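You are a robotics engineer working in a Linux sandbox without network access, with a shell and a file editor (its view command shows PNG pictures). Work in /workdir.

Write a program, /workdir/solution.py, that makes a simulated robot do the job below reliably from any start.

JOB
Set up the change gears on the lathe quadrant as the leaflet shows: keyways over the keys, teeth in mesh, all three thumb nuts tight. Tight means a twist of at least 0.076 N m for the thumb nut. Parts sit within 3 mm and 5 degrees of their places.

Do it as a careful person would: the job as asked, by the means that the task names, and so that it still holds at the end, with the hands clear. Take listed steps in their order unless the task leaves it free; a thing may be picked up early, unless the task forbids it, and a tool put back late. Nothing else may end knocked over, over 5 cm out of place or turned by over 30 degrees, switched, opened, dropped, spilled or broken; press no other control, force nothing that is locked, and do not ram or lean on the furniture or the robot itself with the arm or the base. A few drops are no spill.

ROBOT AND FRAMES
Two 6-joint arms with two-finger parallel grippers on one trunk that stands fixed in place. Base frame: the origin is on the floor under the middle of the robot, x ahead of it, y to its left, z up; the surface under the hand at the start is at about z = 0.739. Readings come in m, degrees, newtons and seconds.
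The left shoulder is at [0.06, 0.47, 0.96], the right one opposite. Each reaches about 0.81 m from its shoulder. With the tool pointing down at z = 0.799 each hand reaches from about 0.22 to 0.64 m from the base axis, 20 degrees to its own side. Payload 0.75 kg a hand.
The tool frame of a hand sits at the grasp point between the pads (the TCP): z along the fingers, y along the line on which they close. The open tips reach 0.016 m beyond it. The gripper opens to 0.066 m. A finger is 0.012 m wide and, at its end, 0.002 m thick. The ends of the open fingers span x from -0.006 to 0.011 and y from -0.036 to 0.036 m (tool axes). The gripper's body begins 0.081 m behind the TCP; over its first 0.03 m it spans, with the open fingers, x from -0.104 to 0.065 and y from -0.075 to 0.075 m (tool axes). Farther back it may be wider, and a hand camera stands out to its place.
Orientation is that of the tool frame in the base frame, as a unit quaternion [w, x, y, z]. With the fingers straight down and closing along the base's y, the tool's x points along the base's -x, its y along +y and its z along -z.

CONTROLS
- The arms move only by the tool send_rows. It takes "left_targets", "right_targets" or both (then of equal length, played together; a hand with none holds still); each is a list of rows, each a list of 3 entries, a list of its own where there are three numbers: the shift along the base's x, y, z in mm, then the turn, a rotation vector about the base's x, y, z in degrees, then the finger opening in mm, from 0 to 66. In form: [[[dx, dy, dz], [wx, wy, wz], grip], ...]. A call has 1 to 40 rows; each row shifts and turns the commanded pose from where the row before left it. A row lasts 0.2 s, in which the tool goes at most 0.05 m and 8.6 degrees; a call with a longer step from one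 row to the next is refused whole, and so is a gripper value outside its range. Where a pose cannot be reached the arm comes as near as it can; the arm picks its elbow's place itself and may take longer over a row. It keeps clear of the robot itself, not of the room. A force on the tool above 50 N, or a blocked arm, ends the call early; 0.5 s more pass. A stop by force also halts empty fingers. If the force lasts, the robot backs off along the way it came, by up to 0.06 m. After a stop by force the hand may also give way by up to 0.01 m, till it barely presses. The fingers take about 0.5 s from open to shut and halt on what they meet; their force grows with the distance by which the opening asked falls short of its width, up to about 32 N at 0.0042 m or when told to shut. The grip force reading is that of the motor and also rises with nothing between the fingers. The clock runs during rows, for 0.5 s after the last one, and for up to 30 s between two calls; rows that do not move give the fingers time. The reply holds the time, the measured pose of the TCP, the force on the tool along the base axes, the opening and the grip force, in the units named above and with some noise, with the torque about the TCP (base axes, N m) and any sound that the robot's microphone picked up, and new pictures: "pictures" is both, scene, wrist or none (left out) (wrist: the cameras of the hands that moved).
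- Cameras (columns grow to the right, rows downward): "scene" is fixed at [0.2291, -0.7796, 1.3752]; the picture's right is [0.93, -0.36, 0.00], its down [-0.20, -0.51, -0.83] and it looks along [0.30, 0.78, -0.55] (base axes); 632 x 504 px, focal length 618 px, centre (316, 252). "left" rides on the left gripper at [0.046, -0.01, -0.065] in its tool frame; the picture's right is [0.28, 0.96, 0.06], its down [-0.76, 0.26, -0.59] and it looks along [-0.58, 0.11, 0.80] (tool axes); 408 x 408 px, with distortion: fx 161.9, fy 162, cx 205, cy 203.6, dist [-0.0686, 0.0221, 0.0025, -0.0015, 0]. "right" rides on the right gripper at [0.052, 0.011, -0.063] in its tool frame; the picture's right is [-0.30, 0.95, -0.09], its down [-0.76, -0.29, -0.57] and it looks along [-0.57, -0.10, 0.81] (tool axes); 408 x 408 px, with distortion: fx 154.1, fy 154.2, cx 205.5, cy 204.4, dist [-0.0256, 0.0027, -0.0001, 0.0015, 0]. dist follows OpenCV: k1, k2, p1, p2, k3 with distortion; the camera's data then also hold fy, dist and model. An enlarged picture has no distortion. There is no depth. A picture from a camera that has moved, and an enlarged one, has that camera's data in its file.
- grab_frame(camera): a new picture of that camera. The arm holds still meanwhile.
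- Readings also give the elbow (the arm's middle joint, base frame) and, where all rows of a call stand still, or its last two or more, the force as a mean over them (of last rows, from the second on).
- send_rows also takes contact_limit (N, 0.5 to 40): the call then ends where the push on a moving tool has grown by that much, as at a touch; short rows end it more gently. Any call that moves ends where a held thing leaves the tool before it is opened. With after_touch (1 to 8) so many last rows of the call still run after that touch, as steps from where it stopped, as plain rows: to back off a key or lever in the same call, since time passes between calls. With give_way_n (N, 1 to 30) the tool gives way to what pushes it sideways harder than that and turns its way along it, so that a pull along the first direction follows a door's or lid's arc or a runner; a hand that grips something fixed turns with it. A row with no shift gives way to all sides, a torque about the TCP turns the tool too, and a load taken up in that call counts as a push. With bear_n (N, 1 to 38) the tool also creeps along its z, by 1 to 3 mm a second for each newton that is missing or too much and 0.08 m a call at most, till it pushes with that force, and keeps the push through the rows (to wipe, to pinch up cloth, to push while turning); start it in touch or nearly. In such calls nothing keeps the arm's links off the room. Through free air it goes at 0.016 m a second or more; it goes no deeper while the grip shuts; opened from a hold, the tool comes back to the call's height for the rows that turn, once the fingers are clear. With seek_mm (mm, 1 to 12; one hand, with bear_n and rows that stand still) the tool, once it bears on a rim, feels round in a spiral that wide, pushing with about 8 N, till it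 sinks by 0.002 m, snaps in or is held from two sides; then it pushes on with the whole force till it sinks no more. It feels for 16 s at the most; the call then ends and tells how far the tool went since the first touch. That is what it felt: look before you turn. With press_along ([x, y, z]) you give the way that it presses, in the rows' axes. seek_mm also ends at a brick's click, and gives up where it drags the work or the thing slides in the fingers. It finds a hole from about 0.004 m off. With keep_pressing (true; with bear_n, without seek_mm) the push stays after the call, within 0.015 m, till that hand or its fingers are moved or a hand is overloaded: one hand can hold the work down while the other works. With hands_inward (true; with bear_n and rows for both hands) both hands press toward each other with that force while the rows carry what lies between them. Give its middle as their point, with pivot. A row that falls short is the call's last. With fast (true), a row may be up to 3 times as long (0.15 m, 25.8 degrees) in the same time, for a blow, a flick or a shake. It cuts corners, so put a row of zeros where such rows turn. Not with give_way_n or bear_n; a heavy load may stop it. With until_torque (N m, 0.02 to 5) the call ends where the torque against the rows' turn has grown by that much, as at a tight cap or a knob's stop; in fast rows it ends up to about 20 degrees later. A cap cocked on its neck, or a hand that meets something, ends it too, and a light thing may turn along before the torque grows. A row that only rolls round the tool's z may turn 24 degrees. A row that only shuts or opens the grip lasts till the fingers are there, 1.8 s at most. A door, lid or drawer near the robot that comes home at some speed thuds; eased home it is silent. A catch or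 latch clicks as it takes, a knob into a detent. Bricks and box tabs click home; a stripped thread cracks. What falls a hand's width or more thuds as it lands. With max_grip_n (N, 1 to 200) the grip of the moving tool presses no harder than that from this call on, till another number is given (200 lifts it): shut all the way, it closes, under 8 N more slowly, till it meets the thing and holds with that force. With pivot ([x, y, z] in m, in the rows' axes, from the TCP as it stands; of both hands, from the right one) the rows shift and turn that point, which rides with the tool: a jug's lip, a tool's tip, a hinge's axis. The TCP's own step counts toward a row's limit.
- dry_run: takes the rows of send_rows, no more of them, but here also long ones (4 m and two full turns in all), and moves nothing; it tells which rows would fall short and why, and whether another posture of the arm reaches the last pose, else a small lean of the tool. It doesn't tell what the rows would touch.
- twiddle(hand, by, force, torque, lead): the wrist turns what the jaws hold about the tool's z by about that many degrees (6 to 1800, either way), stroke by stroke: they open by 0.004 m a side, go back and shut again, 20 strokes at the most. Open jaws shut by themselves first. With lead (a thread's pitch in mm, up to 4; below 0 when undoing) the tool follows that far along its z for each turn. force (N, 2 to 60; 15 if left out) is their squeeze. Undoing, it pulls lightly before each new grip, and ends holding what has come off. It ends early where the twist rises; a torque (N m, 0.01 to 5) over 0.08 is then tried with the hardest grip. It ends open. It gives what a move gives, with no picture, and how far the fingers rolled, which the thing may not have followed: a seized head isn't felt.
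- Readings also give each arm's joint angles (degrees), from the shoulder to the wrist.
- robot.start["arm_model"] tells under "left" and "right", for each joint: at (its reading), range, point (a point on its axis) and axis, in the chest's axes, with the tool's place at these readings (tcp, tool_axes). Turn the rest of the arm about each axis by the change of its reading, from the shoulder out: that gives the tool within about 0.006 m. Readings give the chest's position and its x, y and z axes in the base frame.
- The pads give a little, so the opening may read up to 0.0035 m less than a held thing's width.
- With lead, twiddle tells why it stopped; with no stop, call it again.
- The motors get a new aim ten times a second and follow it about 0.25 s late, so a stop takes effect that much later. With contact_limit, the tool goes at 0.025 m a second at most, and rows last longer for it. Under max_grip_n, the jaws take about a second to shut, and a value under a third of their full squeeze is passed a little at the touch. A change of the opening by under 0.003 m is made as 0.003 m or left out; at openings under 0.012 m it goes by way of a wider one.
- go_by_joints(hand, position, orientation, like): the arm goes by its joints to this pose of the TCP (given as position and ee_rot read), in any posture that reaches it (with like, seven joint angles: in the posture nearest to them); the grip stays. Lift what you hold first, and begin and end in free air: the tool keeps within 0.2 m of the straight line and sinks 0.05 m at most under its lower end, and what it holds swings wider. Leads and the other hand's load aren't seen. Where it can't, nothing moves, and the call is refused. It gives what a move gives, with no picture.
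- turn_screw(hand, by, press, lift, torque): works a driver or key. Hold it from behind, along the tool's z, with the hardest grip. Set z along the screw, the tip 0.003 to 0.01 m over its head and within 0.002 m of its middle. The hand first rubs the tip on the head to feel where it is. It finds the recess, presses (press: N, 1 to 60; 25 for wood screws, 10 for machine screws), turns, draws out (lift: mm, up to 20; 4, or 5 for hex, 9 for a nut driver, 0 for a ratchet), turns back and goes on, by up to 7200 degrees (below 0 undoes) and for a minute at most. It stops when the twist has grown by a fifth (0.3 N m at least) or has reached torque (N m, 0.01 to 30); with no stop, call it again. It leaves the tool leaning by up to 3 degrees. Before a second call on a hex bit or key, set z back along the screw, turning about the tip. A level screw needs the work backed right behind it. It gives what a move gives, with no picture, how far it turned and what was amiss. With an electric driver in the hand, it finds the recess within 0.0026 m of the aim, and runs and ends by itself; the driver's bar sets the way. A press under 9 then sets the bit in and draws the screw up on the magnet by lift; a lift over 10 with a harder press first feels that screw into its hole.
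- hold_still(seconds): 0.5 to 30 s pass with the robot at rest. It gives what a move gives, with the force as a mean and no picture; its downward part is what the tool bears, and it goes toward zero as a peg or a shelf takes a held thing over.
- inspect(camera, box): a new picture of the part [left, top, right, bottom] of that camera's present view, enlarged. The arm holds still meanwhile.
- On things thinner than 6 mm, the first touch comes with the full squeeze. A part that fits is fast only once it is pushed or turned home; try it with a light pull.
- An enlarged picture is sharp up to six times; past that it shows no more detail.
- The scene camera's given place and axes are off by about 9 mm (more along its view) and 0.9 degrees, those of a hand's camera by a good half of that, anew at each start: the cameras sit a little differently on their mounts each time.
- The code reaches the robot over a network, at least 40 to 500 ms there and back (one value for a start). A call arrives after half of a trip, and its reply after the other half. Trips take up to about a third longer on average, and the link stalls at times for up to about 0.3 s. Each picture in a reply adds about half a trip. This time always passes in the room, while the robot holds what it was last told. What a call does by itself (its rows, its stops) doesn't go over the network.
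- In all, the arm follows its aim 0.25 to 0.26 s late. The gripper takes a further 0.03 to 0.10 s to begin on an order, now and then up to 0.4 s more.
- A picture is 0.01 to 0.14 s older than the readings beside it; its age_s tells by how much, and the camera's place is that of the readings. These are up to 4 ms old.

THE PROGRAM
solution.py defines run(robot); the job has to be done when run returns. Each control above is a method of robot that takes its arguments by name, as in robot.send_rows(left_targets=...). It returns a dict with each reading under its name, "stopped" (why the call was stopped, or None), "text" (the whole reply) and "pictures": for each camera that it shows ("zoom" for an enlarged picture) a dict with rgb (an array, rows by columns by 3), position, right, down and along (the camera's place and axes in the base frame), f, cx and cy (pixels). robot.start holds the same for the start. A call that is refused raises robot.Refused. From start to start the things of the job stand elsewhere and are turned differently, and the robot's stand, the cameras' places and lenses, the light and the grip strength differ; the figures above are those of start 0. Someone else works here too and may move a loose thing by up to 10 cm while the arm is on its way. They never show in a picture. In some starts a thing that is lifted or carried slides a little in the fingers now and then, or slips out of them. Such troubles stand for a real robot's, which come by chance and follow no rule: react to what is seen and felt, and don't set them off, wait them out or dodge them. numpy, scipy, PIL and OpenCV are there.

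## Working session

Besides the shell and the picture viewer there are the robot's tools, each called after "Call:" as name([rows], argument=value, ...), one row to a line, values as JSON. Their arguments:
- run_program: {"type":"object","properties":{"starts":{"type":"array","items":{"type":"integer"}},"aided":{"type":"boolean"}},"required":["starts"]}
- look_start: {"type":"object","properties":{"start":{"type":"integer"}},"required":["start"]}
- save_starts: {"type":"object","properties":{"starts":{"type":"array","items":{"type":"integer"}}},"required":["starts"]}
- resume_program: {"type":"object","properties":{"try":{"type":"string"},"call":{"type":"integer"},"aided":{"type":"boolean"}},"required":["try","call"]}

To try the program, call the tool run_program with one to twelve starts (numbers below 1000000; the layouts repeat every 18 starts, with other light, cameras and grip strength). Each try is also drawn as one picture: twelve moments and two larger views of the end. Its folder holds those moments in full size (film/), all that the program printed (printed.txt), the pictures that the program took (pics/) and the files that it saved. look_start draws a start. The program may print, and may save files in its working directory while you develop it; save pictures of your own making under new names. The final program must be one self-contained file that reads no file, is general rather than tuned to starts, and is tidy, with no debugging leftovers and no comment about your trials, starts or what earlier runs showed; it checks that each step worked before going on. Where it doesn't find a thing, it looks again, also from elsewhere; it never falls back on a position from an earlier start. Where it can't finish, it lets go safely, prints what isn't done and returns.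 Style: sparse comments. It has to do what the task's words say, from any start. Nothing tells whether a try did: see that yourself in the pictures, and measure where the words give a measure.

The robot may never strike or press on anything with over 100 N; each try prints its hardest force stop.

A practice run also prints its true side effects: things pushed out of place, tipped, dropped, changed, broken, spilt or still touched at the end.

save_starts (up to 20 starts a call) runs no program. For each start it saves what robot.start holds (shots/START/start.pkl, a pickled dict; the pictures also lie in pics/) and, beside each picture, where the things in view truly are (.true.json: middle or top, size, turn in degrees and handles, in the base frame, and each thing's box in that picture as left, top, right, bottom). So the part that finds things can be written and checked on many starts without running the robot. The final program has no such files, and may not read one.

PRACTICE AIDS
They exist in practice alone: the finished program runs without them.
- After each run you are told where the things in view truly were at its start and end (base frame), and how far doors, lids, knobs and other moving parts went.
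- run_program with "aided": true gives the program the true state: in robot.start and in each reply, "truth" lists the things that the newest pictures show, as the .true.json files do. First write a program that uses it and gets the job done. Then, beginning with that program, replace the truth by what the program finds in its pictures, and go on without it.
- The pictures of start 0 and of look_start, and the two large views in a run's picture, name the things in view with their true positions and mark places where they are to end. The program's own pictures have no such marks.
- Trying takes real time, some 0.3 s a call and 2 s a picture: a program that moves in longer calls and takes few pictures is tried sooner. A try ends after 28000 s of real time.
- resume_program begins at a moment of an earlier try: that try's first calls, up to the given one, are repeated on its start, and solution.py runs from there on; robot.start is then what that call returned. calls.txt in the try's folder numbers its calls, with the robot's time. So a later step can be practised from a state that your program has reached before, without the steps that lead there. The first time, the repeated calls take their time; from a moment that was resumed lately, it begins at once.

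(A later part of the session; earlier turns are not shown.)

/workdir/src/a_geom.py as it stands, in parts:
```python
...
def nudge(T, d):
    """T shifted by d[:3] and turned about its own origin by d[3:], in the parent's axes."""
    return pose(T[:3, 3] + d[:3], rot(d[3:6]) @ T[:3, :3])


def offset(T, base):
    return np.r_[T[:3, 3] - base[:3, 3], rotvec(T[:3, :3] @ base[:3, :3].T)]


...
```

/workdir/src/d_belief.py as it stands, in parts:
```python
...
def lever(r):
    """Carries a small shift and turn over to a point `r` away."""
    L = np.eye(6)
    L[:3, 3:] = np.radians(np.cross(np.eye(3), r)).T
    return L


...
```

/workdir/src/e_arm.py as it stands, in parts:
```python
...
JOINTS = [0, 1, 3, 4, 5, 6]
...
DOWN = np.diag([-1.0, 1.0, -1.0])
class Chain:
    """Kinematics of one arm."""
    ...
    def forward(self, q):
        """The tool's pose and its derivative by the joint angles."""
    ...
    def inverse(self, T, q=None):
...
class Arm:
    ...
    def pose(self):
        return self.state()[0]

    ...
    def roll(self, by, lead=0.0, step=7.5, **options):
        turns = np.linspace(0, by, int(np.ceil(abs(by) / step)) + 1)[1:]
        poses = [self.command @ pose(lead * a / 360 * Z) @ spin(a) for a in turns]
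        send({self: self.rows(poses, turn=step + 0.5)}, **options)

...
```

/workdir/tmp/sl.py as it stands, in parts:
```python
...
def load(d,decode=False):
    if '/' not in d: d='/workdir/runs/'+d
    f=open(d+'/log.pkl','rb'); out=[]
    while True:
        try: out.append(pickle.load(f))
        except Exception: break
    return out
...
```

```bash
cd /workdir; r(){ awk -v a=$2 -v b=$3 '$1>=a&&$1<=b' runs/$1/out.txt | grep -Ev "${4:-XXX}" | sed 's/  */ /g; s/\[ /[/g; s/array//g' | cut -c1-${5:-140}; }; declare -f r > tmp/fn.sh; r 039_start1 66 97 'keyed|id '; echo; r 039_start12 130 183 'keyed|id '; echo; r 039_start9 230 266; echo; r 039_start12 808 826 keyed; echo; r 039_start0 1030 1044 'keyed|id '
```

```text
70 CK 1 draw_near
73 look left bush 0.67 seen 1.00 inn [-1.7 2.2 -12.4 0.9 -0.5 -3.9] err [-1.3 -3.5 -3. 179. ]
73 plan bush left 30.14 [(0, 0.89, 13)]
77 look left bush 0.75 seen 1.00 inn [1.3 -0.6 -1.9 0.5 -0.3 0.4] err [0.4 -4.8 -3.6 -0.6]
80 look left bush 0.78 seen 1.00 inn [1. -0.8 -0.6 0.3 -0.2 0.3] err [0.9 -5.2 -4. -0.3]
81 SETBACK the fingers met something
88 look left bush 0.71 seen 1.00 inn [-1.3 0.5 0.6 0.4 -0.3 -0.2] err [-0.5 -4.7 -3.3 -0.6]
88 plan bush left 43.18 [(5, 0.92, 40)]
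93 look left bush 0.75 seen 1.00 inn [-1.3 3.2 -0.4 0.1 -0.1 0.7] err [-1.7 -1.6 -4.3 0. ]
96 look left bush 0.77 seen 1.00 inn [0.4 0.4 -1. 0.1 -0. 0.2] err [-2.2 -1.2 -4.1 0.2]
97 SETBACK the fingers met something

131 lower 2.50 [1. 1. 2.6 0.1 -0.5 0.1]
132 lower -1.00 [1.7 1.9 2.8 0.4 -0.6 0.1]
133 lower -2 [1.1 1.7 2.8 0.4 -0.3 0.2]
136 hold on left 12.13 8 8 40.00 -70.00 0.92
136 hold on right 7.42 8 8 25.01 80.00 0.91
141 look left quadrant 0.63 seen 0.79 inn [0.1 0. 0.1 0.1 0. 0.1] err [5.3 -3.4 -0.9 -0.7]
150 look left quadrant 0.60 seen 0.65 inn [-0.1 0.1 -0.1 -0. -0. -0. ] err [5.3 -3.4 -0.9 -0.8]
151 SETBACK the fingers met something
153 hold on left 12.13 8 8 40.00 -70.00 0.92
153 hold on right 7.42 8 8 25.00 80.00 0.91
158 look left quadrant 0.61 seen 0.86 inn [0.2 -0.2 0.2 0. 0. 0. ] err [5.4 -3.5 -0.7 -0.7]
163 look left quadrant 0.61 seen 0.68 inn [-0.3 0.2 0.1 -0. -0. -0. ] err [5.2 -3.4 -0.7 -0.8]
168 close_in [0.3 -0.9 1.4 -0.3 -0.2 -0. ]
173 look right quadrant 0.73 seen 0.42 inn [0.4 0.1 -0.6 -0.3 0.1 -0.2] err [5.6 -3.4 -1.4 -0.9]
182 look right quadrant 0.70 seen 0.37 inn [0.1 -0. -0.4 -0.2 0.1 -0.1] err [5.5 -3.4 -1.1 -1. ]
183 SETBACK the fingers met something

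230 hold on left 6.58 2 2 30.00 -90.00 0.71
230 hold on right 15.67 2 2 45.00 120.00 0.65
237 look left quadrant 0.71 seen 0.78 inn [3. -1.3 -0.3 0.2 0.1 -3.6] err [6.4 3.6 -0.5 0.4]
246 look left quadrant 0.69 seen 0.57 inn [-0.1 -0.1 -0.2 0.2 0. -0. ] err [6.3 3.5 -0.4 0.4]
251 close_in [0.7 -0.3 1.5 0.1 -0.2 0.1]
256 look right quadrant 0.60 seen 1.00 inn [-0.6 1.1 0.6 0. 0.1 -0.2] err [5.8 4.5 0.3 0.1]
265 look right quadrant 0.56 seen 0.86 inn [-0.1 -0.2 0.1 -0.1 0. 0.1] err [5.6 4. 0.2 0.1]
266 SETBACK the fingers met something
266 CRASH .5, 1.5))
266 time 304.52

809 look left quadrant 0.58 seen 0.96 inn [0.5 0.1 0.1 -0.1 -0. 0.1] err [5.5 -2.8 0.8 -0.4]
810 measure left brass gear 0.83 seen 1.00 inn [-0.2 0.2 0.7 0.2 0.1 -0.1] err [4.9 -1.8 0.1 -0.3]
810 EXAMINE brass gear B [-0.3 -0.2 30.8 -0. 0.3 -0.9] F0 q-78 bus 305,6 750 y-1 t0|bra 306,6 764 y-1 t0
810 CK 10 mount fibre gear C 29.4
812 look left quadrant 0.58 seen 0.96 inn [0.1 -0.1 -0.1 -0.2 -0. 0. ] err [5.7 -2.8 0.6 -0.4]
813 measure left brass gear 0.81 seen 1.00 inn [-0.2 0. 1. 0.2 0.1 -0. ] err [5.1 -1.9 -0.3 -0.3]
813 EXAMINE brass gear B [-0.1 -0.2 30.4 -0.1 0.2 -0.9] F0 q-78 bus 305,6 750 y-1 t0|bra 306,6 764 y-1 t0
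815 look left quadrant 0.57 seen 0.96 inn [-0.3 -0.1 0.1 -0.1 0.1 0. ] err [5.3 -2.8 0.8 -0.4]
816 measure left bush 0.74 seen 1.00 inn [-0.5 0.5 1.2 0.4 0.2 -0.2] err [4.5 -1.9 0.3 0.3]
816 EXAMINE bush C [-0.6 -0.5 17.6 -0.1 0.4 -2.3] F0 q-78 bus 292,-41 750 y-3 t0|spa 292,-41 753 y-1 t0
818 look left fibre gear 0.69 seen 1.00 inn [-1. 1. 0.8 0.2 0.1 -0.1] err [6.1 -2.9 -2.4 73.7]
818 plan fibre gear left 36.00 [(20, 0.9, 1)]
822 look left fibre gear 0.66 seen 1.00 inn [-0.1 -0.5 -0.3 0.2 0.3 0. ] err [6. -3.4 -2.7 -0.4]
825 look left fibre gear 0.68 seen 1.00 inn [0.1 -0.1 -0.5 0.1 0.2 -0. ] err [6.2 -3.5 -3.1 -0.5]
826 SETBACK the fingers met something
826 CRASH .close_in(arm, lambda: part.pose @ grip, depth, look)
826 time 1332.86

1032 look right thumb nut 0.58 seen 1.00 inn [0.9 0.6 -2.2 0.1 -0.3 0. ] err [-0.1 -3.3 -0.1 34. ]
1032 plan thumb nut right 51.28 [(40, 0.95, -10)]
1037 look right thumb nut 0.66 seen 1.00 inn [0.6 0.5 -0.7 0.2 -0. -2.3] err [0.3 -2.9 -0.5 31.7]
1043 look right thumb nut 0.70 seen 1.00 inn [-0.1 -0.2 -0.6 0.1 0.3 -0. ] err [0.1 -3.3 -0.9 31.7]
1044 SETBACK the fingers met something
1044 CRASH .close_in(arm, lambda: part.pose @ grip, depth, look)
1044 time 2437.64
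```

```bash
cd /workdir/tmp; cat > mv.py <<'E'
from sl import *
def show(run,a,b):
    for e in load(run):
        if e[0]=='send_rows' and a<=e[1]<=b:
            r=e[3]
            for s in('left','right'):
                rows=e[2].get(s+'_targets')
                if rows: print(e[1],s[0],len(rows),np.sum([x[0] for x in rows],0).round(1),(np.array(r[s+'_position'])*1000).round(1),r[s+'_force'],r[s+'_opening'],r['stopped'] or '')
a=sys.argv[1:]
while a: show(a[0],int(a[1]),int(a[2])); a=a[3:]; print()
E
python3 mv.py 039_start1 75 81 039_start12 142 151 039_start12 823 826 039_start0 1038 1044 039_start9 257 266| sed 's/  */ /g'
```

```text
75 l 8 [ -3. 9.7 -59.9] [458.1 104.1 778.9] [1.7, -2.5, 2.8] 0.066 
76 l 1 [0. 0. 0.] [458.3 104.8 775.9] [2.8, -2.1, 3.0] 0.026 
78 l 5 [ 2.1 -8.1 -17.1] [459.2 103. 757.2] [-9.5, 9.1, 3.0] 0.026 
79 l 1 [2.5 1.4 1.5] [461.4 101. 757.1] [-1.5, 1.1, 1.6] 0.026 
81 l 7 [ -0.2 -0.7 -19.7] [464.1 99.1 749.9] [-12.1, 9.7, 14.3] 0.0263 

142 l 5 [ -2.2 -3.4 -27.5] [541. 21.8 789.6] [-10.8, 6.5, 3.4] 0.02 
143 l 3 [ 0.8 -1.9 13.9] [542.1 21.1 790.6] [10.5, -7.5, -4.2] 0.02 
144 l 3 [ 1.2 -1.1 4.3] [539.8 20.6 790.2] [-1.4, -0.3, -3.9] 0.02 
145 l 3 [-1. 2.2 -2.7] [540.6 19.8 791.1] [10.6, -8.1, -4.6] 0.02 
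146 l 3 [ 2.4 -2.3 6.8] [540.9 20. 792.6] [0.6, 0.6, -5.2] 0.02 
147 l 3 [-2.8 2. -4.5] [540.6 20.4 792.9] [13.0, -10.0, -5.1] 0.02 
148 l 3 [ 3.1 -2.8 7.5] [541.3 19.4 795.3] [-1.3, 0.4, -4.1] 0.02 
149 l 1 [-2.4 2.7 -5.3] [541.2 19.5 794.8] [13.4, -10.3, -6.0] 0.02 
151 l 8 [ 1.5 -1.3 -31.8] [543. 18.1 777.7] [-11.0, 6.9, 4.1] 0.02 

823 l 5 [ 4.4 -4.5 -15.8] [582.6 165.5 782.6] [-12.8, 6.5, 2.1] 0.066 
824 l 1 [-0.2 -0. -0.7] [583. 165.3 782.1] [-9.8, 6.5, 2.8] 0.066 
826 l 6 [ 0.2 -0.8 -11.6] [584.4 162.8 773. ] [-4.7, 2.2, 2.4] 0.066 

1038 r 5 [ -0.9 3.9 -21.9] [ 697. -170.4 780.9] [-6.6, -4.3, 3.1] 0.0351 
1039 r 1 [ 0.3 -2.6 -1.6] [ 696.6 -170.7 779.3] [-14.6, -7.1, 3.3] 0.0351 
1040 r 1 [-0.8 1.5 -0.6] [ 696.7 -171. 778.3] [-8.0, -4.8, 2.8] 0.0351 
1041 r 1 [-0.2 0.2 -0.3] [ 697. -170.6 778.9] [1.6, -0.6, 1.2] 0.0351 
1042 r 1 [ 0. -0.4 -0.5] [ 695.6 -170.4 777.5] [-12.8, -7.2, 2.2] 0.0351 
1044 r 6 [ 2.2 -2.9 -11.3] [ 696.4 -169.6 768.6] [-6.5, -2.9, 2.3] 0.0351 

257 r 12 [ -3.9 1.8 -24.8] [312.2 -97.9 817.6] [1.1, -0.1, 2.5] 0.0 
258 r 9 [-3.3 0.1 -1.9] [307.5 -99.1 813.3] [2.6, 0.9, 0.9] 0.0 
259 r 8 [-3.6 0.1 -1.5] [303.2 -97.3 811.8] [3.3, 2.1, 1.1] 0.0 
260 r 7 [-4. 0.1 -1.3] [299.3 -98. 810.3] [2.7, 1.1, 0.6] 0.0 
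261 r 7 [-4.3 0. -1.3] [294.4 -96.3 809.9] [1.5, 1.0, 3.2] 0.0 
262 r 6 [-3.8 -0. -1.5] [291.6 -96.7 808. ] [2.5, 1.2, 1.5] 0.0 
263 r 5 [-3.9 -0. -1.1] [287.3 -96.8 806.1] [2.6, 1.3, 0.9] 0.0 
264 r 5 [-4.7 -0.1 -0.7] [284.7 -97.5 806. ] [1.8, 1.4, 0.6] 0.0 
266 r 13 [ -3.2 -1. -25.4] [281.3 -97.8 782.2] [0.1, -0.5, 1.8] 0.0 
```

```bash
cd /workdir/tmp; python3 - <<'E'
from sl import *
for e in load('039_start9'):
    if e[0]=='send_rows' and 253<=e[1]<=266 and 'right_targets' in e[2]:
        r=e[3]; print(e[1],len(e[2]['right_targets']),r['right_joint angles'],r['right_position'],r['left_position'])
E
python3 sf.py 039_start1 10 12 80 039_start9 256 size=340 cols=4 crop=None; ls ../runs/039_start9/film
```

```text
253 22 [37.6, 24.6, 0.0, 106.6, 56.5, 54.8, -120.2] [0.3191, -0.0982, 0.8673] [0.3479, 0.0452, 0.7916]
254 12 [38.0, 27.1, 0.0, 108.1, 59.0, 52.4, -124.4] [0.3146, -0.0986, 0.8429] [0.3479, 0.0452, 0.7916]
255 3 [38.0, 27.1, 0.0, 108.1, 59.0, 52.4, -124.4] [0.3146, -0.0986, 0.8428] [0.3479, 0.0452, 0.7916]
257 12 [38.2, 30.6, 0.0, 108.7, 62.3, 50.3, -129.2] [0.3122, -0.0979, 0.8176] [0.3479, 0.0452, 0.7916]
258 9 [38.6, 30.6, 0.0, 109.6, 62.6, 49.7, -129.7] [0.3075, -0.0991, 0.8133] [0.3479, 0.0452, 0.7916]
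259 8 [39.3, 30.6, 0.0, 109.9, 62.8, 49.3, -129.7] [0.3032, -0.0973, 0.8118] [0.3479, 0.0452, 0.7916]
260 7 [39.5, 30.6, 0.0, 110.5, 63.1, 49.3, -129.9] [0.2993, -0.098, 0.8103] [0.3479, 0.0452, 0.7916]
261 7 [39.9, 30.6, 0.0, 110.9, 63.8, 49.3, -130.6] [0.2944, -0.0963, 0.8099] [0.3479, 0.0452, 0.7916]
262 6 [40.2, 30.7, 0.0, 111.1, 63.8, 49.3, -130.8] [0.2916, -0.0967, 0.808] [0.3479, 0.0452, 0.7916]
263 5 [40.5, 30.7, 0.0, 111.7, 64.3, 49.1, -131.4] [0.2873, -0.0968, 0.8061] [0.3479, 0.0452, 0.7916]
264 5 [40.6, 30.7, 0.0, 111.9, 64.3, 49.4, -131.5] [0.2847, -0.0975, 0.806] [0.3479, 0.0452, 0.7916]
266 13 [40.9, 34.1, 0.0, 112.2, 67.3, 47.8, -135.7] [0.2813, -0.0978, 0.7822] [0.3479, 0.0452, 0.7916]
00_0s.png
01_22s.png
02_48s.png
03_66s.png
04_92s.png
05_117s.png
06_149s.png
07_190s.png
08_241s.png
09_283s.png
10_350s.png
11_420s.png
```

View /workdir/tmp/a.png

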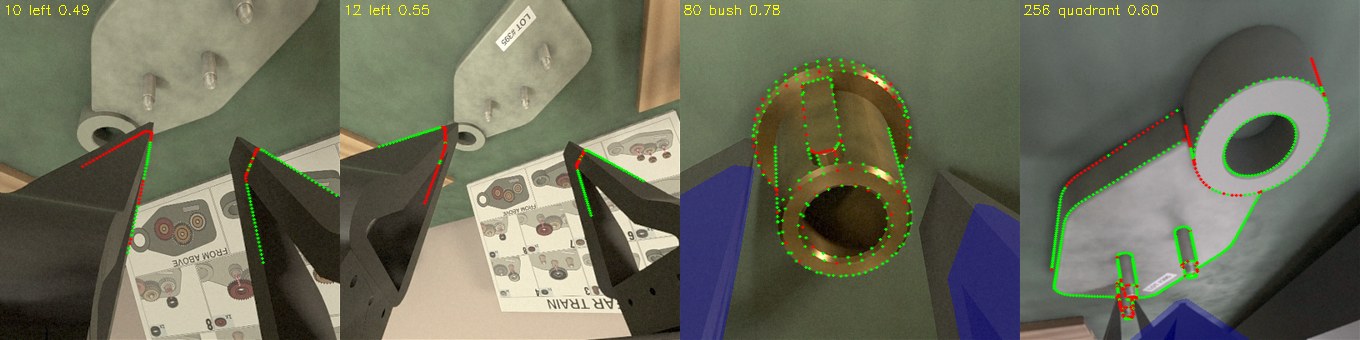

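```bash
cd /workdir/tmp; cat > cm.py <<'E'
from sl import *
from e_arm import *
def rd(r,s): return pose(np.array(r[s+'_position'])*1000,Rotation.from_quat(np.roll(r[s+'_ee_rot'],-1)).as_matrix())
def track(run):
    L=[e for e in load(run) if e[0] in('start','send_rows')]; st=L[0][3]; C={s:pose(rd(st,s)[:3,3],DOWN) for s in('left','right')}; out=[]
    for e in L[1:]:
        for s in C:
            rows=e[2].get(s+'_targets')
            if rows:
                for r in rows: C[s]=nudge(C[s],np.r_[r[0],r[1]])
                if e[3]['stopped']: C[s]=rd(e[3],s)
                out.append((e[1],s,C[s],rd(e[3],s),e[3],len(rows)))
    return st,out
if __name__=='__main__':
  for run in sys.argv[1:]:
    last={}; print(run); k=0
    for n,s,C,R,r,m in track(run)[1]:
        d=offset(C,R); big=norm(d[:2])>22 or norm(d[3:])>8
        if big!=last.get(s,False) and k<6: k+=1; print(' ',n,s,m,d.round(),R[:3,3].round(),r[s+'_joint angles'])
        last[s]=big
E
python3 cm.py 039_start9 039_start0 039_start12 039_start7 039_start3
```

```text
039_start9
  185 left 9 [-14. -21.  10.  -1.  -1.  -2.] [524.  46. 783.] [34.9, 49.8, 0.0, 81.3, 82.0, 24.7, -102.8]
  190 left 2 [ 6. -3.  7. -1. -1.  0.] [496.  56. 783.] [36.8, 45.2, 0.0, 91.0, 96.2, 20.6, -114.8]
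  223 right 9 [-23.   4.  -9.  -1.   1.   3.] [ 279. -102.  781.] [40.7, 32.8, 0.0, 116.6, 74.9, 44.9, -141.2]
  225 left 9 [-27. -26.   9.  -2.  -1.  -4.] [357.  45. 791.] [45.6, 35.7, 0.0, 99.8, 55.2, 31.1, -91.4]
  229 left 2 [ 4. -5.  5. -1. -1.  1.] [342.  47. 791.] [47.3, 33.9, 0.0, 103.3, 57.1, 28.3, -91.5]
  235 left 5 [-20. -12.  -5.  -1.   0.  -2.] [352.  54. 843.] [47.3, 27.6, 0.0, 100.0, 36.2, 34.7, -67.8]
039_start0
  146 left 9 [-17. -20.   9.  -2.  -1.  -2.] [296.  60. 789.] [54.4, 30.9, 0.0, 104.0, 26.3, 32.0, -50.5]
  146 right 9 [-23.  -1. -23.  -2.   2.   2.] [ 314. -126.  783.] [48.7, 24.5, 0.0, 119.4, 36.4, 18.3, -68.9]
  148 left 1 [ 2. -4.  5. -1. -1.  0.] [296.  60. 788.] [54.5, 30.9, 0.0, 104.0, 25.7, 32.0, -50.1]
  150 right 13 [ 4.  5.  7.  2. -1. -1.] [ 314. -124.  851.] [48.8, 14.6, 0.0, 117.7, 23.3, 27.9, -54.8]
  398 right 4 [-12. -22. -42.  -5.   3.  -0.] [307.  14. 798.] [62.8, 48.0, 0.0, 65.3, 0.6, 65.4, -37.6]
  404 right 5 [ 1.  2.  4.  1. -0. -1.] [306.  14. 787.] [62.8, 49.4, 0.0, 64.9, 0.5, 64.9, -37.6]
039_start12
  256 right 9 [-33.  -1. -28.  -2.   3.   3.] [ 342. -130.  773.] [44.3, 28.2, 0.0, 115.2, 40.1, 21.4, -71.5]
  260 right 13 [ 8.  5.  8.  2. -1. -1.] [ 340. -129.  841.] [44.6, 18.4, 0.0, 113.9, 27.0, 30.8, -57.4]
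  294 right 9 [-24.  -2. -22.  -2.   2.   2.] [ 311. -123.  773.] [47.5, 26.2, 0.0, 121.2, 59.1, 16.9, -84.7]
  296 right 4 [ 6.  5. -3.  1. -0. -0.] [ 322. -115.  766.] [45.6, 29.9, 0.0, 114.9, 49.5, 23.9, -80.7]
  555 right 4 [-15. -19. -46.  -5.   3.   0.] [308.   6. 790.] [61.2, 49.3, 0.0, 64.6, 3.5, 67.4, -36.3]
  561 right 5 [ 1.  6.  2.  1. -1.  0.] [308.   6. 782.] [61.2, 50.1, 0.0, 64.8, 3.6, 66.4, -36.3]
039_start7
  113 left 9 [-14. -17.   9.  -2.  -1.  -2.] [404.  43. 787.] [43.1, 39.4, 0.0, 93.4, 51.4, 29.5, -78.7]
  115 left 9 [-12. -14.  10.  -2.  -1.  -2.] [370.  36. 787.] [46.7, 37.0, 0.0, 98.2, 54.2, 26.2, -79.4]
  480 left 4 [-15.  19. -47.   5.   3.   0.] [312.   6. 791.] [60.9, 45.4, 0.0, 71.9, 1.9, 61.1, 10.3]
  484 left 5 [ 4. -8. -3. -2. -1.  0.] [310.  10. 792.] [60.8, 45.2, 0.0, 72.1, 1.9, 62.2, 10.5]
  568 left 4 [ -8.  22. -42.   5.   3.   1.] [272.  35. 791.] [63.5, 37.4, 0.0, 87.3, 1.8, 53.1, 15.1]
  572 left 5 [ 3. -7. -4. -1. -0.  1.] [271.  38. 792.] [63.4, 37.4, 0.0, 87.3, 1.8, 54.0, 15.2]
039_start3
  400 left 4 [ -5.  23. -57.   5.   3.   0.] [300.  -1. 797.] [63.8, 46.6, 0.0, 68.4, -2.2, 65.8, -29.0]
  403 left 5 [ 6. -2. -4. -1. -1.  0.] [300.  -1. 796.] [63.8, 46.6, 0.0, 68.5, -2.2, 65.7, -29.1]
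```

```bash
cd /workdir/tmp; . ./fn.sh; python3 - <<'E'
from cm import *
for n,s,C,R,r,m in track('039_start9')[1]:
    if 219<=n<=236 or 252<=n<=254: print(n,s[0],m,offset(C,R).round(),R[:3,3].round(),r[s+'_force'])
print([k for k in r if not k.startswith(('left','right'))])
E
cd ..; r 039_start9 150 229 'look|close' | sed 's/[()]//g'
```

```text
219 l 9 [ -9. -18.  10.  -1.  -1.  -2.] [441.  46. 792.] [10.3, -4.8, -4.9]
219 r 9 [-17.   6.  -2.  -0.   0.   2.] [ 357. -104.  780.] [7.1, 2.7, 0.5]
221 l 9 [-12. -17.  10.  -1.  -1.  -2.] [409.  40. 791.] [11.8, -4.6, -6.4]
221 r 9 [-20.   4.  -5.  -1.   0.   3.] [ 318. -102.  780.] [13.4, 2.7, 4.4]
223 l 9 [-11. -18.   9.  -1.  -1.  -2.] [373.  39. 792.] [11.7, -5.0, -6.5]
223 r 9 [-23.   4.  -9.  -1.   1.   3.] [ 279. -102.  781.] [10.7, 1.9, 4.4]
225 l 9 [-27. -26.   9.  -2.  -1.  -4.] [357.  45. 791.] [13.4, -1.7, -7.2]
225 r 9 [-52.   2. -24.  -3.   2.   6.] [ 268. -101.  785.] [14.6, -6.5, 23.3]
227 l 10 [-54. -36.   9.  -2.  -0.  -7.] [341.  48. 791.] [17.3, 0.6, -3.9]
227 r 10 [-78.   4. -30.  -3.   3.   6.] [ 258. -104.  786.] [8.7, -3.9, 14.6]
229 l 2 [ 4. -5.  5. -1. -1.  1.] [342.  47. 791.] [-9.6, 3.0, -1.3]
230 l 4 [-4. -8.  4. -1. -1. -0.] [350.  50. 792.] [-3.3, 1.1, 1.1]
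231 r 14 [-47.   5.  -4.   0.  -0.   2.] [ 311. -108.  865.] [0.2, -0.1, -5.6]
232 r 22 [-50.  -1. -18.   3.   0.  -1.] [ 302. -427.  979.] [6.7, 1.3, 1.6]
233 l 12 [-10. -15.  13.  -2.  -1.  -1.] [366.  57. 854.] [0.5, -0.5, -6.1]
234 l 5 [-13. -14.  10.  -2.  -1.  -1.] [352.  52. 855.] [3.9, -2.8, -4.5]
235 l 5 [-20. -12.  -5.  -1.   0.  -2.] [352.  54. 843.] [1.5, -1.5, 3.5]
236 l 3 [-19. -12.  -5.  -1.  -0.  -1.] [352.  54. 843.] [0.8, 0.3, 3.4]
252 l 6 [-13. -10.  -4.  -1.  -0.  -1.] [348.  45. 792.] [2.1, -1.8, 4.5]
253 r 22 [-49.   6. -13.  -0.   1.   3.] [319. -98. 867.] [-5.1, -4.8, 1.7]
254 r 12 [-52.   3. -18.  -1.   1.   3.] [315. -99. 843.] [1.1, -0.3, 3.3]
['stopped', 'clock', 'chest position', 'chest axes', 'truth', 'pictures']
184 sliding [19. 5. 6.] [[-0., 1., 0.], [-8., -5., -0.], [-12., -7., 8.], [-15., -1., -5.]] 9.20 F0 q-119 
186 sliding [15. 5. 4.] [[-1., 2., 0.], [-14., -10., -0.], [-12., -9., 9.], [-26., -2., -10.]] 8.80 F0 q-121 
189 SETBACK the right hand has slipped off the quadrant
191 hold on left 7.38 6 6 35.00 -90.00 0.89
191 hold on right 16.01 6 6 45.00 120.00 0.85
218 sliding [18. 6. 5.] [[-0., 1., -0.], [-7., -5., 0.], [-11., -7., 7.], [-15., -2., -4.]] 9.20 F0 q-113 
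220 sliding [7. 3. 3.] [[-0., 0., -0.], [-10., -8., 0.], [-8., -6., 6.], [-22., -2., -8.]] 9.20 F0 q-116 
222 sliding [7. 1. 2.] [[-1., -0., -0.], [-12., -9., 0.], [-10., -4., 5.], [-27., -2., -11.]] 9.20 F0 q-119 
224 sliding [4. 0. 3.] [[-1., -1., -0.], [-13., -10., 0.], [-10., -4., 5.], [-30., -1., -14.]] 9.20 F0 q-120 
226 sliding [25. 6. 7.] [[-0., -1., -0.], [-24., -17., 1.], [-12., -8., 9.], [-30., -2., -20.]] 9.20 F0 q-117 
228 SETBACK the right hand has slipped off the quadrant
```

```bash
cd /workdir; . tmp/fn.sh; r 039_start3 425 555 'lower|id |keyed' 130 | grep -v 'look right quad' | tail -42; echo; r 039_start7 655 690 'lower|quadrant' 130; grep -h keyed runs/039*/out.txt | awk '{d=$(NF-1)-$NF; if (d<4) print}' | head -30 | tr '\n' ';'
```

```text
466 measure right steel gear 0.75 seen 0.95 inn [-0.2 1. -0.4 -0. 0.1 0.1] err [9.1 3.9 -0.2 0.5]
466 hold [0.2 0.5 0.3 -0. 0.1 -0.1]
483 measure right iron gear 0.78 seen 1.00 inn [-0.4 0.2 0.6 -0. -0. -0. ] err [6.4 0.3 -0.1 0.3]
483 EXAMINE iron gear B [-0.2 -0.4 20. 0. -0. -0.3] F0 q-89 bus 299,2 767 y-1 t0|iro 299,2 770 y0 t0
487 measure right bush 0.68 seen 1.00 inn [-0.3 -0.3 0.8 0.1 0.1 -0.3] err [5.6 -0.1 -0.1 1. ]
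487 EXAMINE bush A [0.3 -0.3 17.2 -0.1 0.1 -1.5] F0 q-89 bus 282,47 767 y-2 t0
490 look right steel gear 0.91 seen 1.00 inn [-4.9 -0.1 0.9 -0. -0. 0.7] err [8.4 -0.1 1. 0.2]
490 plan steel gear right 6.79 [(0, 0.5, -58), (0, 0.93, 119)]
495 look right steel gear 0.89 seen 1.00 inn [-0.3 -0.6 0. -0. -0. 0. ] err [8.4 -0.6 0.7 0.2]
498 look right steel gear 0.89 seen 1.00 inn [0.2 -0.1 0.1 -0.1 -0. -0. ] err [8.6 -0.6 0.7 0.2]
503 close_in [-1.6 -0.2 0.5 0. 0.3 0.4]
504 clasp 42.80 43.50
507 measure right steel gear 0.86 seen 0.95 inn [-1.3 -0. 0.4 -0. -0.1 0. ] err [8. -0.1 0.3 0.3]
507 hold [0.2 1.4 0.2 -0.1 0.1 -0. ]
507 CK thread
510 measure right steel gear 0.79 seen 0.95 inn [0.6 -0. -0.4 0.3 0.3 -0.1] err [7. 0.2 1. 0.6]
510 hold [-0.1 -0. 0.1 -0.1 0.1 -0. ]
518 thread steel gear A 0 40.33 19.40 F10 q-89 bus 282,47 767 y-2 t0|ste 285,48 791 y-2 t1
519 coax 0.70 [3. 0.8 -0.6 -0.6 -1.1 -0.4]
520 coax 1.00 [2.6 -0.6 -0.6 -0.6 -1.2 -0.7]
521 coax 1.30 [2.2 -1.7 -0.7 -0.9 -1.2 -0.7]
522 press 5 39.72 [2.4 -1.4 -0.6 -0.8 -1.4 -0.7] F15 q-89 bus 282,47 767 y-2 t0|ste 284,45 791 y-2 t1
523 press 10 38.91 [2.5 -1.8 -0.8 -0.8 -1.1 -0.7] F18 q-89 bus 281,47 767 y-2 t0|ste 285,45 788 y-2 t5
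524 press 12 37.77 [2.5 -1.9 -1.2 -0.7 -1.2 -0.7] F20 q-89 bus 282,47 767 y-2 t0|ste 285,45 787 y-2 t7
525 press 12 37.10 [2.3 -2.3 -0.7 -0.7 -1.2 -0.7] F21 q-89 bus 282,47 767 y-2 t0|ste 284,45 786 y-2 t9
526 press 12 33.66 [1.6 -2.6 -3.6 -1. -1. -0.7] F18 q-89 bus 282,47 767 y0 t0|ste 284,44 781 y-3 t17
527 press 12 32.59 [1.8 -2.7 -1.1 -1. -1. -0.7] F21 q-89 bus 282,47 767 y0 t0|ste 284,44 781 y-3 t17
528 press 12 31.52 [1.6 -2.5 -1.1 -1. -0.9 -0.6] F21 q-89 bus 282,47 767 y0 t0|ste 284,44 781 y-3 t18
529 press 12 30.27 [1.6 -2.4 -1.3 -1. -0.9 -0.6] F22 q-89 bus 282,47 767 y0 t0|ste 284,44 780 y-3 t18
530 press 12 29.30 [1.5 -2.4 -1. -1. -0.9 -0.6] F21 q-89 bus 282,47 767 y0 t0|ste 284,44 780 y-3 t18
531 press 12 28.24 [1.5 -2.1 -1.1 -1. -0.9 -0.6] F22 q-89 bus 282,47 767 y0 t0|ste 284,44 780 y-3 t19
532 press 12 16.29 [0.2 -2.4 -12.4 -1.4 -0.8 -0.4] F12 q-89 bus 282,46 767 y0 t0|ste 283,44 775 y-3 t27
542 measure right iron gear 0.74 seen 1.00 inn [-0.4 0.1 0.7 0.1 0. 0.1] err [6.7 0.4 -0.2 0.2]
542 EXAMINE iron gear B [-0.1 -0.4 20.1 -0. 0.1 -0.2] F0 q-89 bus 299,2 767 y-1 t0|iro 299,2 770 y0 t0
547 measure right steel gear 0.13 seen 1.00 inn [4.7 -0.5 3.2 -0.2 1.6 -0.4] err [10.3 1.8 -6.6 -0.6]
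548 measure right steel gear 0.18 seen 1.00 inn [4.1 -0.2 6.7 5. 0.5 -1. ] err [9.8 2. -3. -1.2]
552 measure right bush 0.44 seen 1.00 inn [0.2 -0.2 0.3 -0.1 -0.4 1.4] err [6.7 0.2 -0.7 -0.8]
552 EXAMINE bush A [0.2 0.2 16.7 0.4 -0.1 -0.1] F0 q-89 bus 282,47 767 y1 t0|ste 283,45 779 y-1 t20
555 look left steel gear 0.20 seen 1.00 inn [7. -6.3 0. 0.1 0. 8.5] err [13.4 -5.6 -13.4 9. ]
555 SETBACK a steel gear is not where it was
555 CRASH self.study(self.peer(part.middle, 85), part)
555 time 700.29

656 measure right brass gear 0.71 seen 0.95 inn [-0.1 -0.1 -0. -0.2 0.3 0. ] err [-5. 0.4 0.1 90.1]
656 keyed brass gear 0.00 -0.01 -2.42
656 hold [0. 0. -0. -0. 0.2 -0. ]
663 thread brass gear B 0 40.49 29.40 F7 q-56 bus 308,15 762 y-1 t0|bra 309,16 784 y-91 t0
664 coax 0.70 [-0.5 -0.5 -0.3 -0.1 -0.1 0.2]
665 coax 1.00 [-0.5 0. -0.8 -0.1 0.1 0.3]
666 coax 1.30 [-0.4 -0.5 -1.4 -0.3 0.2 0.3]
667 press 5 38.70 [-0.5 -0.2 -0.4 -0.1 0.2 0.3] F6 q-55 bus 308,13 762 y-3 t0|bra 308,14 777 y-92 t10
668 press 10 38.59 [-0.6 -0.1 -0.1 -0.2 0.1 0.4] F11 q-55 bus 308,13 762 y-3 t0|bra 308,14 777 y-92 t11
669 press 12 36.69 [-0.7 0.1 -1.8 -0.1 0.1 0.4] F12 q-55 bus 308,13 762 y-3 t0|bra 308,15 770 y-93 t22
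670 press 12 36.56 [-0.8 0.1 -0.1 0.1 0. 0.4] F13 q-55 bus 308,13 762 y-3 t0|bra 308,15 770 y-93 t22
679 measure right brass gear 0.21 seen 1.00 inn [0.4 2. 0.3 -0.2 0.4 1.2] err [-5.3 1.1 11.5 92.4]
680 measure right brass gear 0.19 seen 1.00 inn [0.4 2.5 0.4 0.4 -0.8 1.8] err [-5.3 1.6 11.6 93. ]
683 measure right bush 0.29 seen 1.00 inn [0.1 -0.2 -0.4 -0.4 -0.6 0.5] err [-4.8 1. -1.2 1.6]
684 measure right bush 0.29 seen 1.00 inn [1.1 0.8 -3.3 -0.1 -1.3 1.1] err [-3.8 1.9 -4. 2.2]
687 look left brass gear 0.22 seen 1.00 inn [1.2 2.3 -2.5 0. 0. -6.2] err [-4.9 3.1 8.9 85. ]
687 SETBACK a brass gear is not where it was
257 keyed bush 66.00 6.33 2.76;764 keyed spacer 0.00 3.00 -0.00;408 keyed iron gear 0.00 3.00 -0.00;412 keyed iron gear 0.00 3.00 -0.00;462 keyed iron gear 0.00 3.00 -0.00;490 keyed iron gear 0.00 3.00 -0.00;495 keyed iron gear 0.00 3.00 -0.00;545 keyed iron gear 0.00 3.00 -0.00;550 keyed steel gear 0.00 3.00 -0.00;578 keyed iron gear 0.00 3.00 -0.00;583 keyed steel gear 0.00 3.00 -0.00;637 keyed brass gear -90.00 -1.77 -1.88;652 keyed brass gear 0.00 1.04 -2.88;656 keyed brass gear 0.00 -0.01 -2.42;
```

```bash
cd /workdir; . tmp/fn.sh; r 039_start3 511 518 'keyed|look' 110; r 039_start3 424 433 'keyed|quad' 110; cd tmp; python3 mv.py 039_start3 512 519| sed 's/  */ /g'; cd ..; for s in 0 3 7 12; do echo "s$s: $(grep ' thread ' runs/039_start$s/out.txt | sed -E 's/^[0-9]+ thread (...)[a-z ]* ([ABC]) ([0-9]) ([0-9]+)\.([0-9]).*/\1\2#\3:\4.\5/' | tr '\n' ' ')"; done; cd tmp; python3 sf.py 039_start7 637 652 size=400 cols=2
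```

```text
517 lower 39.40 [2.4 0.9 0.8 -0.4 -1.3 -0.3]
518 lower 35.90 [2.6 0.9 4.4 -0.1 -1.3 -0.3]
518 thread steel gear A 0 40.33 19.40 F10 q-89 bus 282,47 767 y-2 t0|ste 285,48 791 y-2 t1
426 look right steel gear 0.78 seen 1.00 inn [-0. 0. -0.1 0.1 0.1 -0. ] err [9. 3.7 -0.6 0.5]
429 close_in [0.7 0.1 0. -0. -0.3 0. ]
430 clasp 42.80 43.50
432 TEXT ['stopped in row 11 (right hand): the held thing left the tool; the commanded pose is now the measure
432 SETBACK stopped in row 11 (right hand): the held thing left the tool; the commanded pose is now the measur
512 r 1 [ 1.6 -0.4 -15.6] [291.7 35. 811.4] [3.9, 11.3, 6.2] 0.0428 
513 r 1 [ 1.2 -0.1 1.8] [292. 35.2 811.2] [1.3, 6.7, 5.0] 0.0428 
514 r 1 [ 0.6 -0. 1.4] [292.2 35.1 811.1] [4.6, 13.6, 3.1] 0.0428 
515 r 1 [-0.1 -0.5 0.7] [292.2 35.2 811.1] [4.7, 13.5, 3.4] 0.0428 
516 r 1 [-0.1 -0.6 0.7] [292.2 35. 810.8] [4.3, 14.0, 2.1] 0.0428 
517 r 1 [-0.5 -0.3 -2.8] [292.2 34.9 810.8] [4.8, 14.8, 3.2] 0.0428 
518 r 1 [-0.7 -1.5 -9.4] [292.3 34.9 810.8] [1.3, 5.4, 10.3] 0.0428 
519 r 24 [-3.9 -1.5 -5.8] [292.7 34.8 810.4] [-0.4, 0.0, 11.9] 0.0428 

s0: busA#0:17.2 busB#0:41.2 busB#0:17.0 busC#0:41.2 busC#0:16.9 iroB#0:37.9 steA#0:37.9 spaC#0:39.1 braB#0:40.0 fibC#0:40.4 spaA#0:29.7 thuA#0:48.6 thuB#0:48.5 
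s3: busA#0:41.3 busA#0:16.9 busB#0:17.0 busC#0:17.1 iroB#0:41.4 steA#0:40.3 
s7: busA#0:23.0 busA#0:16.2 busB#0:40.6 busB#0:16.2 busC#0:16.0 iroB#0:36.4 steA#0:40.4 spaC#0:36.1 braB#0:40.4 
s12: busA#0:16.9 busB#0:16.7 busC#0:17.5 iroB#0:38.0 steA#0:37.3 spaC#0:37.5 braB#0:39.5 
```

View /workdir/tmp/a.png

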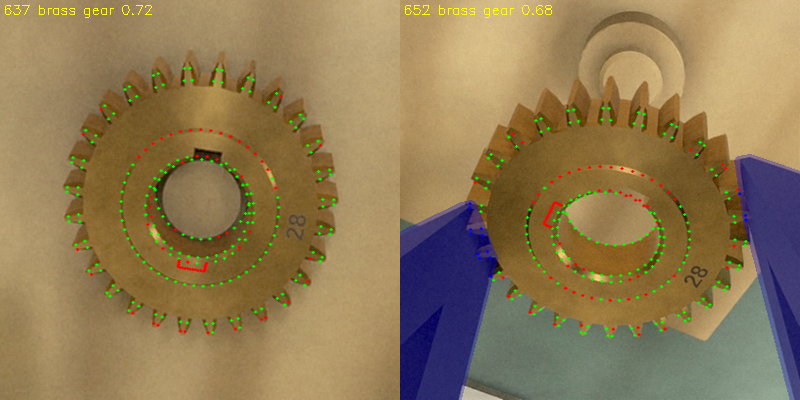

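```bash
cd /workdir/tmp; cat > fr.py <<'E'
from cm import *
import os
def data(run):
    st,out=track(run); D={'left':[],'right':[]}; last={}; ch={s:Chain(st,s) for s in D}
    for n,s,C,R,r,m in out:
        c=ch[s]; q=c.inverse(R,np.array(r[s+'_joint angles'])[JOINTS]); qc=c.inverse(C,q)
        if s in last and not r['stopped']: D[s].append((n,q,qc-q,q-last[s],r[s+'_grasp_force'],m,r[s+'_force']))
        last[s]=q
    return ch,D
if __name__=='__main__':
    pickle.dump({r:data(r) for r in ['039_start0','039_start12','039_start7','039_start3','036_start6']},open('fr.pkl','wb'))
E
python3 fr.py; cat > t.py <<'E'
from fr import *
A=pickle.load(open('fr.pkl','rb'))
def levers(c,q):
    T,J=c.forward(q); 
    f=lambda back: np.degrees((lever(-back*T[:3,2])@J)[2])/1000
    return f(100),f(200)
for run,(ch,D) in A.items():
  for s in D:
    print(run,s)
    for j in range(5):
        R=[(d[2][j],np.sign(d[3][j]),*[l[j] for l in levers(ch[s],d[1])]) for d in D[s] if abs(d[3][j])>.8 and d[4]<3 and abs(d[2]).max()<5 and d[5]<30]
        R=np.array(R); F=np.c_[np.ones(len(R)),R[:,2],R[:,1],R[:,1]*abs(R[:,2])]
        if j==0: F=F[:,[0,2]]
        w=np.ones(len(R))
        for _ in range(8): x=np.linalg.lstsq(F*w[:,None],R[:,0]*w,rcond=None)[0]; e=R[:,0]-F@x; w=1/np.sqrt(1+(e/.12)**2)
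        print('  j',j,len(R),x,'mad',round(1.5*np.median(abs(e)),2),'lev',np.percentile(R[:,2],[5,95]))
E
python3 t.py | sed 's/  */ /g'
```

```text
039_start0 left
 j 0 36 [-0.04 0.24] mad 0.13 lev [0. 0.]
 j 1 81 [ 1.41 4.3 0.9 -0.13] mad 0.18 lev [-0.58 -0.2 ]
 j 2 81 [ -4.09 -16.41 1.03 -2.29] mad 0.42 lev [-0.32 -0.25]
 j 3 35 [-0.4 33.59 0.03 1.24] mad 0.33 lev [0.01 0.04]
 j 4 96 [-1.43 6.7 0.09 -7.63] mad 0.48 lev [-0.02 0. ]
039_start0 right
 j 0 32 [-0.13 0.3 ] mad 0.26 lev [0. 0.]
 j 1 75 [1.73 5.83 0.75 0.36] mad 0.26 lev [-0.62 -0.2 ]
 j 2 68 [ -3.72 -16.56 1.49 -3.67] mad 0.54 lev [-0.34 -0.26]
 j 3 18 [0.46 2.43 0.11 5.8 ] mad 0.35 lev [-0.01 0.03]
 j 4 85 [-1.48 29.12 0.06 -4.78] mad 0.58 lev [-0.05 -0. ]
039_start12 left
 j 0 24 [0.09 0.22] mad 0.13 lev [0. 0.]
 j 1 82 [1.97 5.09 0.89 0.21] mad 0.29 lev [-0.61 -0.21]
 j 2 58 [-0.2 -2.52 0.26 0.5 ] mad 0.56 lev [-0.33 -0.21]
 j 3 26 [ 0.04 22.7 0.38 0.37] mad 0.15 lev [-0. 0.03]
 j 4 86 [-1.75 -3.26 -0.1 5.52] mad 0.33 lev [-0.03 0.01]
039_start12 right
 j 0 28 [-0.03 0.35] mad 0.13 lev [0. 0.]
 j 1 61 [ 1.91 5.27 0.97 -0.21] mad 0.36 lev [-0.59 -0.2 ]
 j 2 53 [-0.84 -4.96 -0.3 3.13] mad 0.4 lev [-0.33 -0.2 ]
 j 3 16 [ -0.04 36.64 0.04 -12.77] mad 0.15 lev [-0.02 0.04]
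 j 4 73 [-1.48 7.98 -0.01 -6.55] mad 0.45 lev [-0.03 0. ]
039_start7 left
 j 0 51 [0. 0.22] mad 0.17 lev [0. 0.]
 j 1 108 [2.64 5.66 0.55 0.65] mad 0.26 lev [-0.58 -0.21]
 j 2 98 [ 0.46 0.63 -0.29 3.28] mad 0.59 lev [-0.32 -0.19]
 j 3 24 [ 0.5 34.82 0.38 -32.07] mad 0.68 lev [-0. 0.04]
 j 4 124 [ -1.86 -14.47 0. 12.92] mad 0.6 lev [-0.03 0.02]
039_start7 right
 j 0 25 [0.22 0.22] mad 0.28 lev [0. 0.]
 j 1 39 [1.22 3.61 0.56 0.09] mad 0.27 lev [-0.59 -0.21]
 j 2 38 [ -3.45 -12.81 0.06 1.83] mad 0.45 lev [-0.33 -0.27]
 j 3 8 [ 0.06 -225.85 -0.09 255.39] mad 0.1 lev [-0.02 0.04]
 j 4 40 [-1.06 5.78 0.24 -6.72] mad 0.37 lev [-0.03 -0. ]
039_start3 left
 j 0 23 [-0.18 0.4 ] mad 0.27 lev [0. 0.]
 j 1 60 [1.56 3.41 0.91 0.09] mad 0.34 lev [-0.58 -0.21]
 j 2 55 [ -2.75 -10.36 -0.61 3.65] mad 0.58 lev [-0.33 -0.25]
 j 3 12 [-0.06 18.99 0.17 1.65] mad 0.13 lev [-0.02 0.04]
 j 4 57 [ -1.66 -12.28 -0.07 2.3 ] mad 0.52 lev [-0.03 0. ]
039_start3 right
 j 0 22 [0.06 0.32] mad 0.13 lev [0. 0.]
 j 1 40 [ 2.23 4.75 2.1 -2.25] mad 0.72 lev [-0.58 -0.2 ]
 j 2 36 [-0.48 -2.18 0.82 -1.7 ] mad 1.33 lev [-0.33 -0.21]
 j 3 12 [ 0.09 -7.22 -0.17 28.3 ] mad 0.34 lev [-0.01 0.03]
 j 4 43 [ -1.12 -8.29 0.43 -48.98] mad 1.25 lev [-0.03 0.01]
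036_start6 leftTraceback (most recent call last):
  File "/workdir/tmp/t.py", line 12, in <module>
    R=np.array(R); F=np.c_[np.ones(len(R)),R[:,2],R[:,1],R[:,1]*abs(R[:,2])]
                                           ~^^^^^
IndexError: too many indices for array: array is 1-dimensional, but 2 were indexed
```

```bash
cd /workdir/tmp; cat > t.py <<'E'
from fr import *
A=pickle.load(open('fr.pkl','rb')); A.pop('036_start6')
for run,(ch,D) in A.items():
  for s in D:
    rows=[];y=[];jj=[]
    for d in D[s]:
        if d[4]>3 or abs(d[2]).max()>5 or d[5]>30 or abs(d[6][2])>7 or d[0]<300: continue
        T,J=ch[s].forward(d[1]); Ji=inv(J); lv=lambda p: np.degrees((lever(T[:3,:3]@p)@J)[2])/1000
        h,w=lv(-100*Z),lv(-200*Z)
        for j in range(6):
            if abs(d[3][j])<.8: continue
            f=np.zeros(17); f[:3]=Ji[j,:3]; f[3+j]=np.sign(d[3][j])
            if j==1: f[9]=h[1]-(-h[2] if h[1]*h[2]<0 else h[2]); f[10]=h[2]
            if j in(2,3,4): f[9+j]=h[j]
            if j==4: f[14]=1
            if j==1: f[15]=1
            if j==2: f[16]=1
            rows.append(f); y.append(d[2][j]); jj.append(j)
    F,y,jj=np.array(rows),np.array(y),np.array(jj); w=np.ones(len(y)); F=F[:,:14]
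    for _ in range(10): x=np.linalg.lstsq(F*w[:,None],y*w,rcond=None)[0]; e=y-F@x; w=1/np.sqrt(1+(e/.15)**2)
    print(run[4:],s[0],x[:3].round(1),x[3:9],x[9:].round(1),np.array([1.5*np.median(abs(e[jj==j])) for j in range(6)]))
E
python3 t.py | sed 's/  */ /g'
```

```text
start0 l [-0.7 1.3 -9.9] [0.19 0.83 0.47 0.02 0.1 0.34] [ 1.3 3.6 2.2 -9.7 20.1] [0.2 0.22 0.33 0.23 0.58 0.51]
start0 r [-1.4 -1.1 -8.4] [ 0.27 0.85 0.48 -0.28 0.08 0.45] [ 5.1 1.6 0.6 14.7 30.1] [0.36 0.23 0.68 0.22 0.57 0.28]
start12 l [-1.1 1. -9.4] [0.19 0.9 0.36 0.35 0.03 1.08] [ 6. -0.7 2. 18.5 -3.8] [0.2 0.24 0.27 0.13 0.32 0.46]
start12 r [-0.7 -0.4 -9.3] [ 0.33 0.74 0.43 -0.05 0.04 0.24] [ 4.4 1.5 1.8 0.2 22.8] [0.12 0.2 0.42 0.14 0.35 0.2 ]
start7 l [ -0.4 -0.2 -12.7] [ 0.22 0.8 0.51 -0.19 0.08 0.04] [ 6.2 -0.4 2.2 28.8 1.7] [0.14 0.39 0.39 0.07 0.31 0.33]
start7 r [-0.8 2.6 -8. ] [ 0.24 0.66 0.47 0.04 -0.02 0.22] [ 4.4 1.4 1.9 -18.2 5.2] [0.16 0.22 0.26 0.13 0.21 0.52]
start3 l [ 4.5 1.5 -15.3] [0.27 0.83 0.48 0.11 0.17 0.58] [4.5 1.8 0.9 0. 2.7] [0.12 0.19 0.33 0. 0.14 0.35]
start3 r [-1. 2.8 -8.7] [0.5 0.75 0.36 0.17 0.21 0.31] [ 5.3 -2.3 2.3 -45.6 -51. ] [0.16 0.28 0.71 0.06 1.36 0.68]
```

```bash
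cd /workdir/tmp; cat > t.py <<'E'
from fr import *
A=pickle.load(open('fr.pkl','rb')); A.pop('036_start6')
rows=[];y=[];jj=[];k=0;kk=[]
for run,(ch,D) in A.items():
  for s in D:
    for d in D[s]:
        if d[4]>3 or abs(d[2]).max()>6 or d[5]>30 or abs(d[6][2])>7: continue
        if run=='039_start3' and s=='right' and d[0]>430: continue
        T,J=ch[s].forward(d[1]); Ji=inv(J); lv=lambda p: np.degrees((lever(T[:3,:3]@p)@J)[2])/1000
        h,hx=lv(-100*Z),lv(-100*Z+100*X)-lv(-100*Z)
        for j in range(6):
            if abs(d[3][j])<.8: continue
            f=np.zeros(13+24); f[13+3*k:16+3*k]=Ji[j,:3]; f[j]=np.sign(d[3][j])
            if j==1: f[6]=h[1]-h[2]; f[7]=h[2]
            if j in(2,3,4): f[6+j]=h[j]
            if j in(3,4): f[8+j]=hx[j]
            rows.append(f); y.append(d[2][j]); jj.append(j); kk.append(k)
    k+=1
F,y,jj,kk=np.array(rows),np.array(y),np.array(jj),np.array(kk); w=np.ones(len(y))
for _ in range(10): x=np.linalg.lstsq(F*w[:,None],y*w,rcond=None)[0]; e=y-F@x; w=1/np.sqrt(1+(e/.15)**2)
print(x[:6],x[6:13],x[13:].round(1),np.array([1.5*np.median(abs(e[jj==j])) for j in range(6)]))
for run,(ch,D) in A.items():
    st=load(run)[0][3]
    for s in ch:
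        c=ch[s]; R=rd(st,s); q=c.inverse(R,np.array(st[s+'_joint angles'])[JOINTS]); T,J=c.forward(q); lv=lambda p: np.degrees((lever(T[:3,:3]@p)@J)[2])/1000
        h,hx=lv(-100*Z),lv(-100*Z+100*X)-lv(-100*Z); sag=np.r_[0,x[6]*(h[1]-h[2])+x[7]*h[2],x[8:11]*h[2:5]+np.r_[0,x[11:13]]*hx[2:5],0]
        print(offset(c.forward(q+sag)[0],pose(R[:3,3],DOWN)).round(1),end='')
E
python3 t.py | sed 's/  */ /g'
```

```text
[0.27 0.81 0.43 0.08 0.06 0.24] [ 4.57 0.55 1.53 6.72 3.64 -0.02 -3.04] [ -0.9 0.8 -7.4 -2.4 -1.3 -6.2 -1.4 -0.3 -8.6 -0.6 -0.6 -7.5 -0.1 -0.5 -10.9 -1.2 2.1 -6.1 1.3 0.5 -10.3 -0.2 -1.1 -8.4] [0.16 0.28 0.42 0.33 0.4 0.46]
[ 1.8 -1.3 7.6 -0. -0.1 -0.2][ 1.3 1.6 8.8 0.1 -0.1 0.3][-0.1 0.2 9.6 -0.2 -0. -0.3][1. 0.8 6.2 0. 0.1 0.1][ 0.2 -0.3 10.2 -0.2 -0.1 -0.2][1.6 1.1 4.7 0. 0. 0.2][ 0.6 -0.8 9.2 -0.2 -0. -0.2][ 1.2 1.5 7.8 -0.1 -0.1 0.2]
```

```bash
cd /workdir; grep -E "^ *(22[3-9]) " runs/039_start9/calls.txt | cut -c1-300 | head; cat > solution.py <<'E'
import numpy as np
def run(robot):
    f=open('out.txt','w')
    def go(d,n,w=(0,0,0)):
        r=robot.send_rows(right_targets=[[[x/n for x in d],[x/n for x in w],66]]*n)
        print(d,r['right_position'],r['stopped'],[l for l in r['text'].split('\n') if l.split(':')[0] not in robot.start],[k for k in r if k not in robot.start],file=f,flush=True)
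    go((0,-200,0),8); go((0,0,-150),6); go((-150,-50,0),10); go((0,0,0),2); go((150,50,0),10)
    go((500,0,0),20); go((-500,0,0),20)
    go((0,300,0),10); go((-200,0,0),10); go((200,0,0),10)
E
```

```text
223 349.8 s send_rows
224 349.9 s inspect
225 352.5 s send_rows
226 352.6 s inspect
227 354.8 s send_rows
228 354.9 s inspect
229 356.1 s send_rows
```

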